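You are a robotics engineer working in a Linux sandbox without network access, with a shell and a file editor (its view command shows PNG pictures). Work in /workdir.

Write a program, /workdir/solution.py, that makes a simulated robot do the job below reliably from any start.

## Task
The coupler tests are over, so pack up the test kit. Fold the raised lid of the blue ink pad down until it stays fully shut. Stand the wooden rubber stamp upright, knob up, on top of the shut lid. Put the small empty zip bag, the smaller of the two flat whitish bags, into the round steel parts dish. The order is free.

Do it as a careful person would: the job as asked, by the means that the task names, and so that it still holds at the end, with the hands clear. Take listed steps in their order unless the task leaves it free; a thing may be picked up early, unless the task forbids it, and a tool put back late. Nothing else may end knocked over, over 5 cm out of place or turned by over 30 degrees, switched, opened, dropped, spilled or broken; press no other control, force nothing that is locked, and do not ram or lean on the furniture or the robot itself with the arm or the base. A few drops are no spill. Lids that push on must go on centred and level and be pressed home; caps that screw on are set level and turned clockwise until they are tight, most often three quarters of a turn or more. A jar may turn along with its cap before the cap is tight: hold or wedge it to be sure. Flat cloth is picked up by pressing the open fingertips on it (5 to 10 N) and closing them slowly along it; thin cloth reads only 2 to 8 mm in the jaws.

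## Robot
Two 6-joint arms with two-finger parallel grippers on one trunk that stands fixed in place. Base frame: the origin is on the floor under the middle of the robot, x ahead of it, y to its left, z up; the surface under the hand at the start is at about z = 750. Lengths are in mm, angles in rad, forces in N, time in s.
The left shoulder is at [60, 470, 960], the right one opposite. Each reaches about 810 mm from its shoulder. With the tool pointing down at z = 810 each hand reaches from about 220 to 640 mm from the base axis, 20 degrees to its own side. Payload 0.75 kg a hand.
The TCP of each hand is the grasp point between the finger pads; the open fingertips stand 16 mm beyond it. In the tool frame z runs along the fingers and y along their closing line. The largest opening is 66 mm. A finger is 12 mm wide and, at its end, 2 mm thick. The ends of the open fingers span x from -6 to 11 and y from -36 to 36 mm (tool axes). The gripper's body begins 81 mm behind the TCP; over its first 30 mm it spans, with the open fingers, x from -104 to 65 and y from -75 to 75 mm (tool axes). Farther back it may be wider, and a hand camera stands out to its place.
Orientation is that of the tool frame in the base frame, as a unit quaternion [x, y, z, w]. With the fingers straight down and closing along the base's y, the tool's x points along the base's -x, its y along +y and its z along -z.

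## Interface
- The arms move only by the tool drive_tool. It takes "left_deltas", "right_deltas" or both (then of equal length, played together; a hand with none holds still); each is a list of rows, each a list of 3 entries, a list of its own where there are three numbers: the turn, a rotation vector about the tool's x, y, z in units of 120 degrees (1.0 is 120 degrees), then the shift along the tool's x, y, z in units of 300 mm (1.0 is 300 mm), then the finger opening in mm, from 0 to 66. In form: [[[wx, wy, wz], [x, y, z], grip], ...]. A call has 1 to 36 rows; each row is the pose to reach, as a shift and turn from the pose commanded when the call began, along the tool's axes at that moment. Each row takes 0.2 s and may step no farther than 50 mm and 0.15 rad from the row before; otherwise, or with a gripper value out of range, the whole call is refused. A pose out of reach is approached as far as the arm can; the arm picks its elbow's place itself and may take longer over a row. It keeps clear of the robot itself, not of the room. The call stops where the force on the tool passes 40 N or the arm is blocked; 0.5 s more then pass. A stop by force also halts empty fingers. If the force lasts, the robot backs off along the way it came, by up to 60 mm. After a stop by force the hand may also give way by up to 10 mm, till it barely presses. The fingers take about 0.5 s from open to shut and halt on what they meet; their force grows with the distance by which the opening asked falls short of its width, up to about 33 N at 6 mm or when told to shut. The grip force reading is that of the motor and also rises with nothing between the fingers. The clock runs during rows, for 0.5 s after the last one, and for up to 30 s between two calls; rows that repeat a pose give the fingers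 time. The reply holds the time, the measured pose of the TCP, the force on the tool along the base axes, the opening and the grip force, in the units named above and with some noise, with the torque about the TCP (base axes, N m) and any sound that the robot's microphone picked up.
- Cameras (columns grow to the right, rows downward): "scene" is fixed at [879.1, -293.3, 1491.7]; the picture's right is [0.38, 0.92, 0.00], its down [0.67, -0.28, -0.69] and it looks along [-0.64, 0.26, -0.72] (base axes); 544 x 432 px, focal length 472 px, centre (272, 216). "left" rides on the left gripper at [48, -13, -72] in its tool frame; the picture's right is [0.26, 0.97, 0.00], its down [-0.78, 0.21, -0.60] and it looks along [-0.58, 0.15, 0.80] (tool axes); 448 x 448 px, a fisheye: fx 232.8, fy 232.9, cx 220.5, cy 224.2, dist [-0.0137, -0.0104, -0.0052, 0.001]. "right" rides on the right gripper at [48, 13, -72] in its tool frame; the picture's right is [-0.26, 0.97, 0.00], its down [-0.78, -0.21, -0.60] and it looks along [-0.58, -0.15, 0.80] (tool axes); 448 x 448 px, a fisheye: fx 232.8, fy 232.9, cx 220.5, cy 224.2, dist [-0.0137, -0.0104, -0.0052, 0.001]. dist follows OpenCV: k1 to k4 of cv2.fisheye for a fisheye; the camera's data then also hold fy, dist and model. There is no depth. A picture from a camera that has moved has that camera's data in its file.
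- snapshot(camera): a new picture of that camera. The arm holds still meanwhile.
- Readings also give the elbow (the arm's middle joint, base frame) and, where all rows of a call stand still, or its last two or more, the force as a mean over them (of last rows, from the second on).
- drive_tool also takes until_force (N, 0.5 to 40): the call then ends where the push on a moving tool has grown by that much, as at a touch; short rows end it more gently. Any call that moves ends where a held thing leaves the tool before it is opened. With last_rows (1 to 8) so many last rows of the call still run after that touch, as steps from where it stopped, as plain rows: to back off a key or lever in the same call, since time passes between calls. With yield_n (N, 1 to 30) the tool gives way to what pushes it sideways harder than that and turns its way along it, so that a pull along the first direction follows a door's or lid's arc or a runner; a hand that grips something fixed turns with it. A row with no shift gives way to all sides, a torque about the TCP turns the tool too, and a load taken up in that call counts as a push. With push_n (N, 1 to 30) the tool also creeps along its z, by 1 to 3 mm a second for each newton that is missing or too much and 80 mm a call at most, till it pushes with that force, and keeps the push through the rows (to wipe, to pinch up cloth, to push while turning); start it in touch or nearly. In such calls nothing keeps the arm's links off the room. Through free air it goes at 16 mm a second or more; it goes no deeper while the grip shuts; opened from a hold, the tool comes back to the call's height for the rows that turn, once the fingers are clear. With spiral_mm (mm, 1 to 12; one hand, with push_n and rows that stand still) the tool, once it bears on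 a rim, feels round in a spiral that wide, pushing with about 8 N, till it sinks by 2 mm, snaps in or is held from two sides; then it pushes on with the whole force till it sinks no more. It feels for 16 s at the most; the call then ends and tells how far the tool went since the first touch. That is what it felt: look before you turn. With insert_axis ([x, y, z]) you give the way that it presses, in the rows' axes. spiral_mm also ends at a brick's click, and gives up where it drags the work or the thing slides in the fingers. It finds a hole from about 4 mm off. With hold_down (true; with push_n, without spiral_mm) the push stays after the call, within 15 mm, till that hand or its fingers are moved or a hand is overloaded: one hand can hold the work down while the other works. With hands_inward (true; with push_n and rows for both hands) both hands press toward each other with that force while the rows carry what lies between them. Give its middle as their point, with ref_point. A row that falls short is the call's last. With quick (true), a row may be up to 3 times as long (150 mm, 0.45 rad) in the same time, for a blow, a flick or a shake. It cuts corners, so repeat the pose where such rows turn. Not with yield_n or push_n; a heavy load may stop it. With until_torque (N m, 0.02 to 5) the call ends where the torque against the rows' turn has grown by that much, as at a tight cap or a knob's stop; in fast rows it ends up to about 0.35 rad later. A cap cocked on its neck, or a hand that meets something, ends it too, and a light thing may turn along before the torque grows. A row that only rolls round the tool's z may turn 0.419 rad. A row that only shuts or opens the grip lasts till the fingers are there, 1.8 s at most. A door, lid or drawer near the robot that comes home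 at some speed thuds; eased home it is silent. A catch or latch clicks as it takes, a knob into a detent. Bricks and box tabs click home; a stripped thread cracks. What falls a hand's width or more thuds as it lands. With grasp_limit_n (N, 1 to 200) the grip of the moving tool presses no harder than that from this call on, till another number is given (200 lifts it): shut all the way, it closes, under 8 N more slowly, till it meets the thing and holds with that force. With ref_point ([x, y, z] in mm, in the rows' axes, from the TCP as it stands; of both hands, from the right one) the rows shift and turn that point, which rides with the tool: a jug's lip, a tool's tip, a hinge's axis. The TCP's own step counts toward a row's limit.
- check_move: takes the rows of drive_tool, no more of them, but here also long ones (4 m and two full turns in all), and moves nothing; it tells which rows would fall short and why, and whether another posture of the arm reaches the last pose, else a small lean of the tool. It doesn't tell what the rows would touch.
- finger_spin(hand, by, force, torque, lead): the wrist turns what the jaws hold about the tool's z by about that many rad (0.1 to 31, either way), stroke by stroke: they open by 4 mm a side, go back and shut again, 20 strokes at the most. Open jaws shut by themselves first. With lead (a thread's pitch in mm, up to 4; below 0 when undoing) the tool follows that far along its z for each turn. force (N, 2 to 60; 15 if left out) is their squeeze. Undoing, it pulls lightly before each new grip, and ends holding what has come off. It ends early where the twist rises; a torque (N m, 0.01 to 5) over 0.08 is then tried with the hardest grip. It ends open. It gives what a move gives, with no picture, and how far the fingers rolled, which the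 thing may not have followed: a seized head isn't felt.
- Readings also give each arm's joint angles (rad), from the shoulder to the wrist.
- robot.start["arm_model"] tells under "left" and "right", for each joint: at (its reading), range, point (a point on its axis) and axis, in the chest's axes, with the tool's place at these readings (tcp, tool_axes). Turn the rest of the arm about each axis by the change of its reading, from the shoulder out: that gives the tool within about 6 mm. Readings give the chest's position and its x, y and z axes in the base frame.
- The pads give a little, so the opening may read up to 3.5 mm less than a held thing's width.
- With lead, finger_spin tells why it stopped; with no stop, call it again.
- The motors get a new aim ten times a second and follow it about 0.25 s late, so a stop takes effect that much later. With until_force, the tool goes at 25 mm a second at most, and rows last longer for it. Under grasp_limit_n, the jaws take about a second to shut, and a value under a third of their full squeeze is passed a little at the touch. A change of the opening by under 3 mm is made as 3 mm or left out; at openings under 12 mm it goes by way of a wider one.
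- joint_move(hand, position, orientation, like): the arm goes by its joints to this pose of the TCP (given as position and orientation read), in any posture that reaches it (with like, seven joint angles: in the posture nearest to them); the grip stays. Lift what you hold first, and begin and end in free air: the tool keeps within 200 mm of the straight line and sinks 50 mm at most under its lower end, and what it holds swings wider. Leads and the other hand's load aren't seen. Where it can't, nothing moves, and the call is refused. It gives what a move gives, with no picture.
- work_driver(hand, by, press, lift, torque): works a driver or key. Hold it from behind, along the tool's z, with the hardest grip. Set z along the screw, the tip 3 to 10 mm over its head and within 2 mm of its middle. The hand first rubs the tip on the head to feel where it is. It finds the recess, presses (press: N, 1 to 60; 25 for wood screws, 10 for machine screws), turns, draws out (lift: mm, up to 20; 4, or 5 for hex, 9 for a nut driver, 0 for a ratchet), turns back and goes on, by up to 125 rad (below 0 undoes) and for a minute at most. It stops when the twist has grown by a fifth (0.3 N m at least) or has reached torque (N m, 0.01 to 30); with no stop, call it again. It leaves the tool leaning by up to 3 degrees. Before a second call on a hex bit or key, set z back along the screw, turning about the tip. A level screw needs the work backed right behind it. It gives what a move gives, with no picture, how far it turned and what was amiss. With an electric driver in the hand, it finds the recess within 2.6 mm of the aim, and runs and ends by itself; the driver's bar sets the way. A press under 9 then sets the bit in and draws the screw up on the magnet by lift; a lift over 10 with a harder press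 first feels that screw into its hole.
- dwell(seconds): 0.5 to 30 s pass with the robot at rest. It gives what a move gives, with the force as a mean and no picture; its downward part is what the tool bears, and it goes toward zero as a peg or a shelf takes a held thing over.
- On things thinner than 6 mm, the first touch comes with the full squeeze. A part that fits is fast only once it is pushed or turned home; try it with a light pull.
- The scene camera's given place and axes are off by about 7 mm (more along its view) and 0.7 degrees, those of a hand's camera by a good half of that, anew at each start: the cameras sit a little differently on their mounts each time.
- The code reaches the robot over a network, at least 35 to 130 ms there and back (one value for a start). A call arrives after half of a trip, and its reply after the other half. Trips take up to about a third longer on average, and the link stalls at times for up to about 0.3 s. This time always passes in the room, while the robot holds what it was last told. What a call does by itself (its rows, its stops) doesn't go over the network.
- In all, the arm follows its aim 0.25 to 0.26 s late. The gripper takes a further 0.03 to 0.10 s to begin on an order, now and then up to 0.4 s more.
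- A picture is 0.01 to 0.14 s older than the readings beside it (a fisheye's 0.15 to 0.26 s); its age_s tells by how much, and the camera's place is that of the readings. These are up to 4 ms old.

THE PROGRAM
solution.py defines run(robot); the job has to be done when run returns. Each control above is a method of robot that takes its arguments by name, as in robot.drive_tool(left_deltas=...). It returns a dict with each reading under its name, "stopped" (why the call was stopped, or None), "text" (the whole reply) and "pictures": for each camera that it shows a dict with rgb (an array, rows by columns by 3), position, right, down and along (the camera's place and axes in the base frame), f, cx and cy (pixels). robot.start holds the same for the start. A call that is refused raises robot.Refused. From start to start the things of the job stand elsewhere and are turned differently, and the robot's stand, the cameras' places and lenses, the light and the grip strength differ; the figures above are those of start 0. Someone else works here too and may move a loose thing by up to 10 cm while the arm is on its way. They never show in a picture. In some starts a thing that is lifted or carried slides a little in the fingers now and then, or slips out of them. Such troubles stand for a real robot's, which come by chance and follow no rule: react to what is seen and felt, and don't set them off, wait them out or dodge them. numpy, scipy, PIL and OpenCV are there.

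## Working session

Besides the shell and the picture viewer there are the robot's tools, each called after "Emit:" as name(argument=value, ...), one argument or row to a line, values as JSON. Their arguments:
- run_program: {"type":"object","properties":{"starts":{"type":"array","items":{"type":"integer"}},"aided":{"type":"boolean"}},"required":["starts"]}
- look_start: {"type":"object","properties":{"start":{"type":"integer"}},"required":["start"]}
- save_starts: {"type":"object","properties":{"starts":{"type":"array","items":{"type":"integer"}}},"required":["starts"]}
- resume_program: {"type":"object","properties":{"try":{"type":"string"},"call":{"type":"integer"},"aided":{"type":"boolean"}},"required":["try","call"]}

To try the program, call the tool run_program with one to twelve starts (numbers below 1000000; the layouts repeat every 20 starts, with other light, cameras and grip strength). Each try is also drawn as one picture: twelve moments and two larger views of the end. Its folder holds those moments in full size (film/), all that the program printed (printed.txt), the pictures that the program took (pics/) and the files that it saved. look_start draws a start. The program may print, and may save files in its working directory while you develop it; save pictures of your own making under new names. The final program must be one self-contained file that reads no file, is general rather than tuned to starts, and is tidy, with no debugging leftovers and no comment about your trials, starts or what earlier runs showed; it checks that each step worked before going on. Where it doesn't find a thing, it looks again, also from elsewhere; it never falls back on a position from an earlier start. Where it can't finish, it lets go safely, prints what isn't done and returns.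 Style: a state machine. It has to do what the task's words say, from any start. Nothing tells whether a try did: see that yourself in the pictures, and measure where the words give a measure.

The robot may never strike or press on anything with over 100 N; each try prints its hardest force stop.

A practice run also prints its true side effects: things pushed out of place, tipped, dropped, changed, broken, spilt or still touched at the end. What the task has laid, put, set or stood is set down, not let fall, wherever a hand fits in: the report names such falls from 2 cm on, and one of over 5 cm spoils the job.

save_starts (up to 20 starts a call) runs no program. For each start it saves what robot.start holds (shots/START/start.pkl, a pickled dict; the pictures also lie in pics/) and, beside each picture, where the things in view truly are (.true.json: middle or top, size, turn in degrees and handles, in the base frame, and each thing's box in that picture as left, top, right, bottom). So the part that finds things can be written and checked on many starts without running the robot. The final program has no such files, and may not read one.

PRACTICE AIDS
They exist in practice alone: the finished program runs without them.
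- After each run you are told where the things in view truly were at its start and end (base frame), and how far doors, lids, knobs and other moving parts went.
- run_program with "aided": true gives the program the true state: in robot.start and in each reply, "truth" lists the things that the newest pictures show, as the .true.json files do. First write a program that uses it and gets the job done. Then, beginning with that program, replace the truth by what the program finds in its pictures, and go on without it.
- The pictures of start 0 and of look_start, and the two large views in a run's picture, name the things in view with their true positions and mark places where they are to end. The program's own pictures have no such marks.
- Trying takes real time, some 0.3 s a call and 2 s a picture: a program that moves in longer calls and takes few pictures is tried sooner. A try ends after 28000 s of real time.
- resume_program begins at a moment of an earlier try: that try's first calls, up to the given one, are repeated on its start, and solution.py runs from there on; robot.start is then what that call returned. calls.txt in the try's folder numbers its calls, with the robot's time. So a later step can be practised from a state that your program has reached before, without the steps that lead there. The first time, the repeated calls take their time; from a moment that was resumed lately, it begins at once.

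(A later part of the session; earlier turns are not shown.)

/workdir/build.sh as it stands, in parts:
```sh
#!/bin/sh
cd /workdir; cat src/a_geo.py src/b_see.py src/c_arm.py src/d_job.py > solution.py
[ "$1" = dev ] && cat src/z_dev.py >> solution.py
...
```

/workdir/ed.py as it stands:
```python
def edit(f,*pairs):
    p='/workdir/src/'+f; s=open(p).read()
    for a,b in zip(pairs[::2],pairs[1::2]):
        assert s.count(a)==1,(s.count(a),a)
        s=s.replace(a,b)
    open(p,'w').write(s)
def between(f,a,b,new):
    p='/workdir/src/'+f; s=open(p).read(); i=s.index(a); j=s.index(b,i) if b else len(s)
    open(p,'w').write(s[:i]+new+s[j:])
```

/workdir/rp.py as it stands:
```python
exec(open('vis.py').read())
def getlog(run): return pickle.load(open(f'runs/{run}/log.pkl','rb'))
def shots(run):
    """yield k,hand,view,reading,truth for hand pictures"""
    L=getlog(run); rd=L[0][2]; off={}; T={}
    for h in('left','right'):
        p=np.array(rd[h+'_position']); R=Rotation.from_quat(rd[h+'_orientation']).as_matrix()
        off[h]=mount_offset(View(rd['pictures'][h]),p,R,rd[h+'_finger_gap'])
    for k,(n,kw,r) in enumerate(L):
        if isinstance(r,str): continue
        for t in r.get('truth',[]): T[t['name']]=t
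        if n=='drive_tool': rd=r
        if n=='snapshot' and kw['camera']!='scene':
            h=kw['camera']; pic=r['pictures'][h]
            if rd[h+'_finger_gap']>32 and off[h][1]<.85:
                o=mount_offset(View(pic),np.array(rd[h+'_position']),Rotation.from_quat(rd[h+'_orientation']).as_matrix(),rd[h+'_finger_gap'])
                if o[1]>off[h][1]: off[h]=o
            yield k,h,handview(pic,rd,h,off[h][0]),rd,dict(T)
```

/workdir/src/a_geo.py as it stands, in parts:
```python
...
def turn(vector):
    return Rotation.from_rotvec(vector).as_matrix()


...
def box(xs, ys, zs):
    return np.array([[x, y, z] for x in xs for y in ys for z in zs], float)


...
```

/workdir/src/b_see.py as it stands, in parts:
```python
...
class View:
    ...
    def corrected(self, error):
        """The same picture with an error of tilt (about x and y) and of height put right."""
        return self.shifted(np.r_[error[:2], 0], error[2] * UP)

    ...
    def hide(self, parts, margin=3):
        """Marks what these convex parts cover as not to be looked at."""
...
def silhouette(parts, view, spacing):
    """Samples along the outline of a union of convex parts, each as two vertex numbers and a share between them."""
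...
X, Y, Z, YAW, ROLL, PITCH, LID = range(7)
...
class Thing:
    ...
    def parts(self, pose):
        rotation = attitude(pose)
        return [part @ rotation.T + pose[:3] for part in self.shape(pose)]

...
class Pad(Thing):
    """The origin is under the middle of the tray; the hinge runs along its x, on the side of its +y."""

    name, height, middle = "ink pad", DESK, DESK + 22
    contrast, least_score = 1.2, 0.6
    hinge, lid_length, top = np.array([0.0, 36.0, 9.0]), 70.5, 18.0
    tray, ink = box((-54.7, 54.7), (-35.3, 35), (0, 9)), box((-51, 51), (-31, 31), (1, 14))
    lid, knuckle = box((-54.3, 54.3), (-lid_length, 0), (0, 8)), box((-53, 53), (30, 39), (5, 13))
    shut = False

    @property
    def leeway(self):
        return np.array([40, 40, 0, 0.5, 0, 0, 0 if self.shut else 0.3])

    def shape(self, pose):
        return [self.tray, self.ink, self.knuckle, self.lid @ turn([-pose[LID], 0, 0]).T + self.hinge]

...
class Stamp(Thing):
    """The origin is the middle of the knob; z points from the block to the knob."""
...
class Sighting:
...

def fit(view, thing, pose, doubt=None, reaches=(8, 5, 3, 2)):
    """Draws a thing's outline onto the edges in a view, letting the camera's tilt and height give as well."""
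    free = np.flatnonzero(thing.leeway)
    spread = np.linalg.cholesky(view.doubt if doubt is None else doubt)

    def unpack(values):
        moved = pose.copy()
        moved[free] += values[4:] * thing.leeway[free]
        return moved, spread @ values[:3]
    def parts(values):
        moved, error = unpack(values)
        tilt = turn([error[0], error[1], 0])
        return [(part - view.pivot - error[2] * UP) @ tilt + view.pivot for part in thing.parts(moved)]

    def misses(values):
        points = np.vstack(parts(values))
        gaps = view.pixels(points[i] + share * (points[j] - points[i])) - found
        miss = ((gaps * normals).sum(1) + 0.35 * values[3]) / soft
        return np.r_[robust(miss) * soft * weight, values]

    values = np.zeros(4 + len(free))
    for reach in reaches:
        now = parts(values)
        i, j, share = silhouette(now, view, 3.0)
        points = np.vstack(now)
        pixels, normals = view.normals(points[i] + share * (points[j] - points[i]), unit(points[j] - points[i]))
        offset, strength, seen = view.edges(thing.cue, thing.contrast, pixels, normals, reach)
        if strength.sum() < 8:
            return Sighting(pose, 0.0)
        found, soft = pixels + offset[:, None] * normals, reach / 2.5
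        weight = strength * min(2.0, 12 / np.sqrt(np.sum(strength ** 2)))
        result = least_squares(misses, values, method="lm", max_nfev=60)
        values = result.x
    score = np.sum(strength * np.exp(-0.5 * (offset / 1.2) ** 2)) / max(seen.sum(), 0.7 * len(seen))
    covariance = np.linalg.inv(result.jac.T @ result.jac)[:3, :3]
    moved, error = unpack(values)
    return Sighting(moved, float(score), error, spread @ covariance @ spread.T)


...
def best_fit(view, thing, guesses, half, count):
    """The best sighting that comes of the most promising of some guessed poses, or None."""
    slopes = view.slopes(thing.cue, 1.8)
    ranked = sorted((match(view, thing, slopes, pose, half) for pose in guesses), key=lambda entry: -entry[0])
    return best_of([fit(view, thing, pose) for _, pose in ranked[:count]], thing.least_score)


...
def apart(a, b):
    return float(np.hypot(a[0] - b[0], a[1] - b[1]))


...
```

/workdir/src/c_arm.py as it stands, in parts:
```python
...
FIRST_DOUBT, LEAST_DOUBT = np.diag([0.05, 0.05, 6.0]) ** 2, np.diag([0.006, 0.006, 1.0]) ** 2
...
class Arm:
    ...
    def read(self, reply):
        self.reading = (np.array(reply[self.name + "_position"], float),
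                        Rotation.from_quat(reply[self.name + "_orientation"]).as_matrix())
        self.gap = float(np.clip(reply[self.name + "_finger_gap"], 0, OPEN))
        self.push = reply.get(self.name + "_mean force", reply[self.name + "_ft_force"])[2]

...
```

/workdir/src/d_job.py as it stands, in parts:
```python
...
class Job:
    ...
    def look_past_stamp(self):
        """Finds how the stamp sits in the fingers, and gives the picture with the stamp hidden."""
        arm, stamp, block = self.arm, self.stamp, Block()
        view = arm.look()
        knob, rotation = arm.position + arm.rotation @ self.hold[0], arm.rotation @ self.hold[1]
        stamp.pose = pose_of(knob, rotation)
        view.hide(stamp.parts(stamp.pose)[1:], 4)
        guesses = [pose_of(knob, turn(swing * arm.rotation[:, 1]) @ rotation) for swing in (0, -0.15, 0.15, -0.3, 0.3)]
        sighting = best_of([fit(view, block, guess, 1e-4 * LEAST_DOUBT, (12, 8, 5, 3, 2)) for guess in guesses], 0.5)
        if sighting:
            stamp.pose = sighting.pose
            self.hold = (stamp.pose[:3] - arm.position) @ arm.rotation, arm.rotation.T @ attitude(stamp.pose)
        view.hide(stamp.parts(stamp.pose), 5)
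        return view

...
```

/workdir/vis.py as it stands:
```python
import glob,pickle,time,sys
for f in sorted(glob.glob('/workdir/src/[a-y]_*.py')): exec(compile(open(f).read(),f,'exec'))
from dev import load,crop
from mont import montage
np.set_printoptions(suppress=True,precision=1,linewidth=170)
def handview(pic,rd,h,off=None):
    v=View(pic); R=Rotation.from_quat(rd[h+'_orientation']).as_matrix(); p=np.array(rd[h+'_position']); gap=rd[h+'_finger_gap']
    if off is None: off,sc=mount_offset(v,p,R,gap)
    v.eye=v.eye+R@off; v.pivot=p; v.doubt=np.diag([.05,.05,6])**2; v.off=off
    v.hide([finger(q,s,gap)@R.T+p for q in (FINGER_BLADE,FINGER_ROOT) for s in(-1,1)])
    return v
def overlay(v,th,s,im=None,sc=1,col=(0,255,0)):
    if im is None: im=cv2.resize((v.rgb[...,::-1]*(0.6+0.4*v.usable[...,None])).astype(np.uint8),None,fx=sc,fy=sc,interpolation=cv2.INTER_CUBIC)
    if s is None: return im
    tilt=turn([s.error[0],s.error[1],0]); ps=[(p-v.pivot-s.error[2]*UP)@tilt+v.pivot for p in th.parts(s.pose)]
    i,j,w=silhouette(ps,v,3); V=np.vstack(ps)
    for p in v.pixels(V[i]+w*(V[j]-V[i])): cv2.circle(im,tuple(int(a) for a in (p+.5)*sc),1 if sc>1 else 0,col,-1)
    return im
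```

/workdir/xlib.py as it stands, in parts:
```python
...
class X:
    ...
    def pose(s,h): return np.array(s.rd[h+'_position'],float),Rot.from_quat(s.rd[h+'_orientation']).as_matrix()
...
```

View /tmp/m.png

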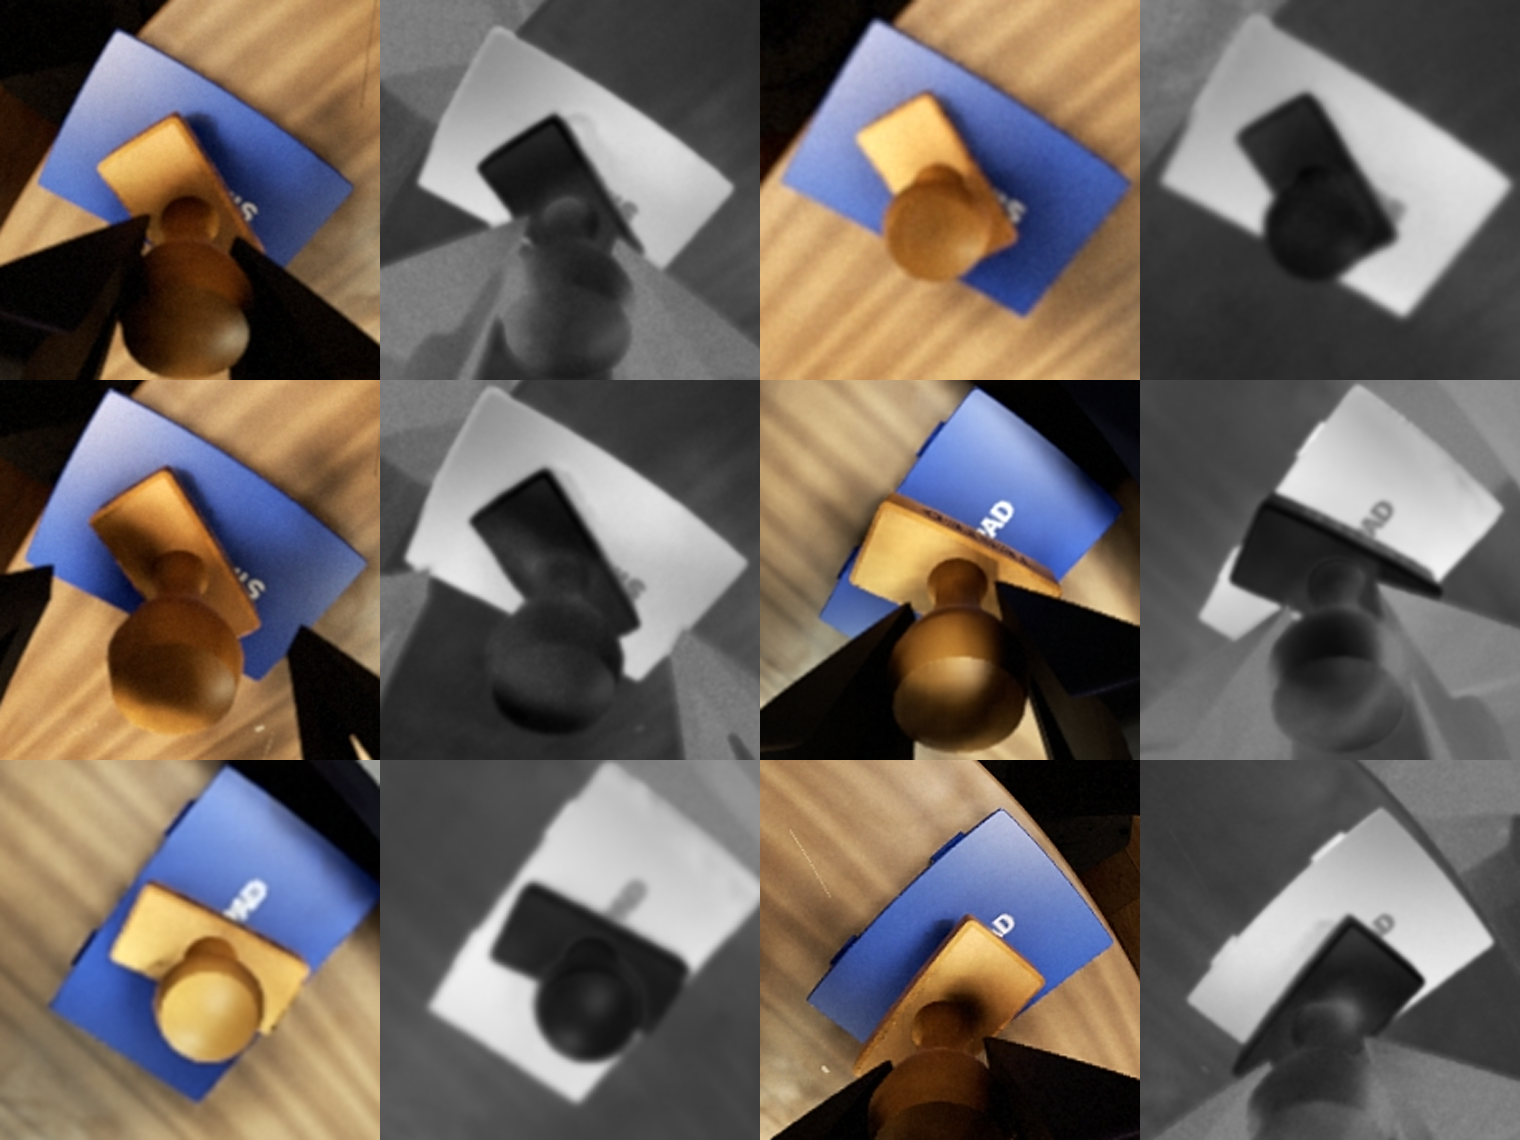

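```bash
cd /workdir && python3 - <<'E'
from ed import *
edit('b_see.py','''    tray, ink = box((-54.7, 54.7), (-35.3, 35), (0, 9)), box((-51, 51), (-31, 31), (1, 14))
    lid, knuckle = box((-54.3, 54.3), (-lid_length, 0), (0, 8)), box((-53, 53), (30, 39), (5, 13))
''','''    fixed = [box((-54.7, 54.7), (-35, 35.3), (0, 9)), box((-51, 51), (-31, 31), (1, 14)),
             box((-41, -25), (33, 38.5), (6.5, 11.5)), box((25, 41), (33, 38.5), (6.5, 11.5))]
    lid = box((-54.7, 54.7), (-lid_length, -0.5), (0, 8.5))
''','''        return [self.tray, self.ink, self.knuckle, self.lid @ turn([-pose[LID], 0, 0]).T + self.hinge]''',
'''        return self.fixed + [self.lid @ turn([-pose[LID], 0, 0]).T + self.hinge]''',
'''def fit(view, thing, pose, doubt=None, reaches=(8, 5, 3, 2)):''','''def fit(view, thing, pose, doubt=None):''',
'''    for reach in reaches:
        now = parts(values)
        i, j, share = silhouette(now, view, 3.0)''','''    nearness = max(1.0, view.focal[0] / np.linalg.norm(np.vstack(parts(values)).mean(0) - view.eye) / 1.3)
    for reach in (9 * nearness, 5 * nearness, 3, 2):
        now = parts(values)
        i, j, share = silhouette(now, view, 3.0)''',
'''np.exp(-0.5 * (offset / 1.2) ** 2)) / max(seen.sum(), 0.7 * len(seen))''','''np.exp(-0.35 * offset ** 2 / nearness)) / max(seen.sum(), 0.6 * len(seen))''')
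edit('d_job.py','1e-4 * LEAST_DOUBT, (12, 8, 5, 3, 2))','1e-4 * LEAST_DOUBT)')
E
cat > t20.py <<'E'
exec(open('rp.py').read())
from multiprocessing import Pool
D=[]
for run in('010_start0','011_start1','011_start5','011_start9','011_start13','010_start15'):
    for k,h,v,rd,T in shots(run):
        t=T['ink pad']; p=np.array(rd[h+'_position']); lid=np.radians(T['ink pad lid']['now']); s=T['rubber stamp']
        if apart(p,t['centre'])>100 or k>120 or (apart(p,s['centre'])<20 and apart(p,t['centre'])>60): continue
        pad=Pad(); pad.shut=True; pad.least_score=.2; pose=np.r_[t['centre'][:2],750,np.radians(t['yaw']),0,0,lid]
        if apart(s['centre'],t['centre'])<40:
            st=Stamp(); st.least_score=.3; R=Rotation.from_quat(rd[h+'_orientation']).as_matrix()
            if rd[h+'_finger_gap']<30: v.hide(st.parts(np.r_[p+R@[2.5,0,-6],np.radians(s['yaw']),0,0,0]),9)
            else:
                q=best_fit(v,st,[np.r_[s['centre'][:2],832,np.radians(s['yaw']),0,0,0]],20.,1)
                if q is None: continue
                v.corrected(q.error).hide(st.parts(q.pose),4)
        r=best_fit(v,pad,[pose],20.,1)
        if r: w=v.corrected(r.error); D.append((run,k,w,r))
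print(len(D))
def make(q):
    pad=Pad(); pad.shut=True
    pad.fixed=[box((-q[0],q[0]),(q[1],q[2]),(0,q[3])),Pad.fixed[1]]+[box((s*q[9],s*q[10]),(33,q[11]),(6.5,11.5)) for s in(-1,1)]; pad.lid=box((-q[4],q[4]),(-q[5],q[6]),(q[7],q[8])); return pad
def fits(q): pad=make(q); return [fit(v,pad,s.pose) for _,_,v,s in D]
def cost(q): return np.mean([r.score for r in fits(q)])
q=np.array([54.7,-35,35.3,9,54.7,70.5,-.5,0,8.5,25,41,38.5]); q0=q.copy(); best=cost(q); print(best)
with Pool(2) as P:
  for step in(.6,.4):
    for i in range(len(q)):
        c=[q+np.eye(len(q))[i]*d*step*(4 if i in(9,10) else 1) for d in(-1,1)]; r=P.map(cost,c)
        if max(r)>best+.0005: best=max(r); q=c[int(np.argmax(r))]
    print(step,round(best,3),q,flush=True)
last=None
for (run,k,v,s),b in zip(D,fits(q)):
    print(('\n'+run[4:]+' ') if run!=last else '',f'{k}/{int(np.degrees(s.pose[6]))}:{b.score:.2f}',(s.error+b.error)*[57,57,1],end=''); last=run
E
time OMP_NUM_THREADS=1 python3 t20.py
```

```text
83
0.8455300331028648
0.6 0.901 [ 54.7 -35.   35.9   9.6  55.3  70.5   0.1   0.    8.5  22.6  38.6  37.9]
0.4 0.907 [ 54.7 -35.   36.3   9.6  55.7  70.5  -0.3   0.    8.5  22.6  38.6  37.9]

start0  3/110:0.93 [1.6 1.6 1.8] 5/110:0.95 [1.4 2.6 0.4] 7/110:0.97 [ 1.3  3.1 -0.6] 13/98:0.94 [ 1.4  2.2 -0.3] 18/80:0.84 [ 2.1  1.9 -1. ] 23/54:0.95 [ 2.2  2.3 -0.6] 28/35:0.97 [ 2.2  2.4 -0.5] 41/0:0.98 [0.8 2.9 1.3] 54/0:0.99 [ 2.3  3.2 -1.2] 56/0:0.99 [ 2.1  2.8 -1.8] 73/0:0.99 [ 2.1  1.7 -1.2] 76/0:0.99 [1.4 1.2 1.3] 78/0:0.99 [0.9 2.  0.9] 80/0:0.98 [1.4 2.9 0.5] 89/0:0.99 [1.5 2.8 0. ] 91/0:0.99 [ 2.2  3.  -0.4] 108/0:0.99 [2.2 3.3 0.1] 111/0:0.98 [2.2 3.1 0.9]
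start1  3/110:0.93 [-4.6  0.5  5.2] 5/110:0.92 [-2.9  1.3  6.6] 9/110:0.95 [-3.1  0.6  6.7] 15/97:0.93 [-3.8  0.2  7.1] 20/77:0.85 [-3.8 -0.1  5.9] 25/51:0.96 [-3.  -0.2  5.7] 30/26:0.93 [-3.5  0.6  6.7] 42/0:0.81 [-5.5  4.5  6.5] 56/0:0.95 [-1.4  2.7  0.5] 58/0:0.97 [-1.5  2.3 -0.2] 73/0:0.98 [-0.8  2.2  0.1] 118/0:0.97 [-3.4  0.4  5.5]
start5  3/110:0.80 [-2.9 -1.7  1.7] 5/110:0.84 [-0.4 -0.9 -1.3] 9/110:0.84 [-0.6 -2.4 -0.9] 15/100:0.79 [-0.8 -1.7 -0.4] 20/81:0.74 [-0.7 -1.4 -0.8] 25/58:0.74 [-0.4 -1.7 -0.3] 30/35:0.90 [ 0.  -0.7 -0.4] 43/0:0.88 [-3.   2.8 -1.3] 46/0:0.82 [ 0.2 -3.7 -3.4] 56/0:0.90 [-2.6 -0.1 -0.3] 59/0:0.87 [-2.1 -1.2 -0.9] 72/0:0.87 [-1.4 -0.2 -1.7] 114/0:0.84 [-3.8 -0.9 -0.6] 118/0:0.85 [-4.9 -0.3 -1.6] 120/0:0.87 [-3.8 -0.4 -0.7]
start9  3/110:0.85 [-1.3 -1.4 -0.6] 5/110:0.76 [-0.9 -0.3 -1.1] 7/110:0.79 [-0.6 -0.9  0.7] 13/100:0.74 [-1.1 -1.1 -0.1] 18/79:0.77 [-1.4 -0.5 -1.1] 23/58:0.77 [-1.1 -0.5 -0.4] 29/29:0.91 [-0.   0.3 -1.6] 41/0:0.92 [-1.8  2.3 -4.7] 55/0:0.73 [ 3.3 -2.1 -0.1] 57/0:0.78 [ 0.7 -1.1 -0. ] 70/0:0.93 [ 0.5 -0.8  0.1] 107/0:0.92 [ 1.1 -0.2 -0.6]
start13  3/110:0.95 [2.8 3.8 3.4] 5/110:0.94 [1.8 4.2 1.8] 7/110:0.97 [1.2 4.1 1.4] 13/99:0.91 [2.1 3.5 1.2] 18/80:0.80 [2.5 3.8 0.7] 23/55:0.90 [2.4 4.1 1.7] 28/32:0.95 [1.9 3.9 1.9] 42/0:0.97 [2.4 2.9 3.2] 59/0:0.95 [ 2.2 -1.3  8.6] 61/0:0.95 [ 2.9 -1.1  8.3] 77/0:0.86 [ 3.6 -0.6  7.3] 117/0:0.98 [1.4 2.8 2.2]
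start15  3/110:0.92 [-1.2 -0.7 -2.2] 5/110:0.89 [-0.4 -1.7 -3.3] 13/99:0.85 [-0.  -1.9 -4.1] 18/80:0.83 [-0.6 -1.8 -3.8] 23/55:0.94 [-0.2 -1.6 -3.8] 28/33:0.93 [-0.1 -2.  -4.2] 41/0:0.96 [-0.3 -2.2 -3.5] 54/0:0.91 [ 1.3 -1.1 -2.3] 56/0:0.99 [ 1.1 -1.1 -2.1] 76/0:0.98 [-0.5 -2.6 -2.5] 114/0:0.99 [-0.8 -1.7 -1.8] 116/0:0.98 [-0.3 -2.1 -1.9] 118/0:0.98 [-0.5 -2.  -1.5] 120/0:0.98 [ 0.4 -1.5 -1.7]
real	1m26.812s
user	2m36.283s
sys	0m0.760s
```

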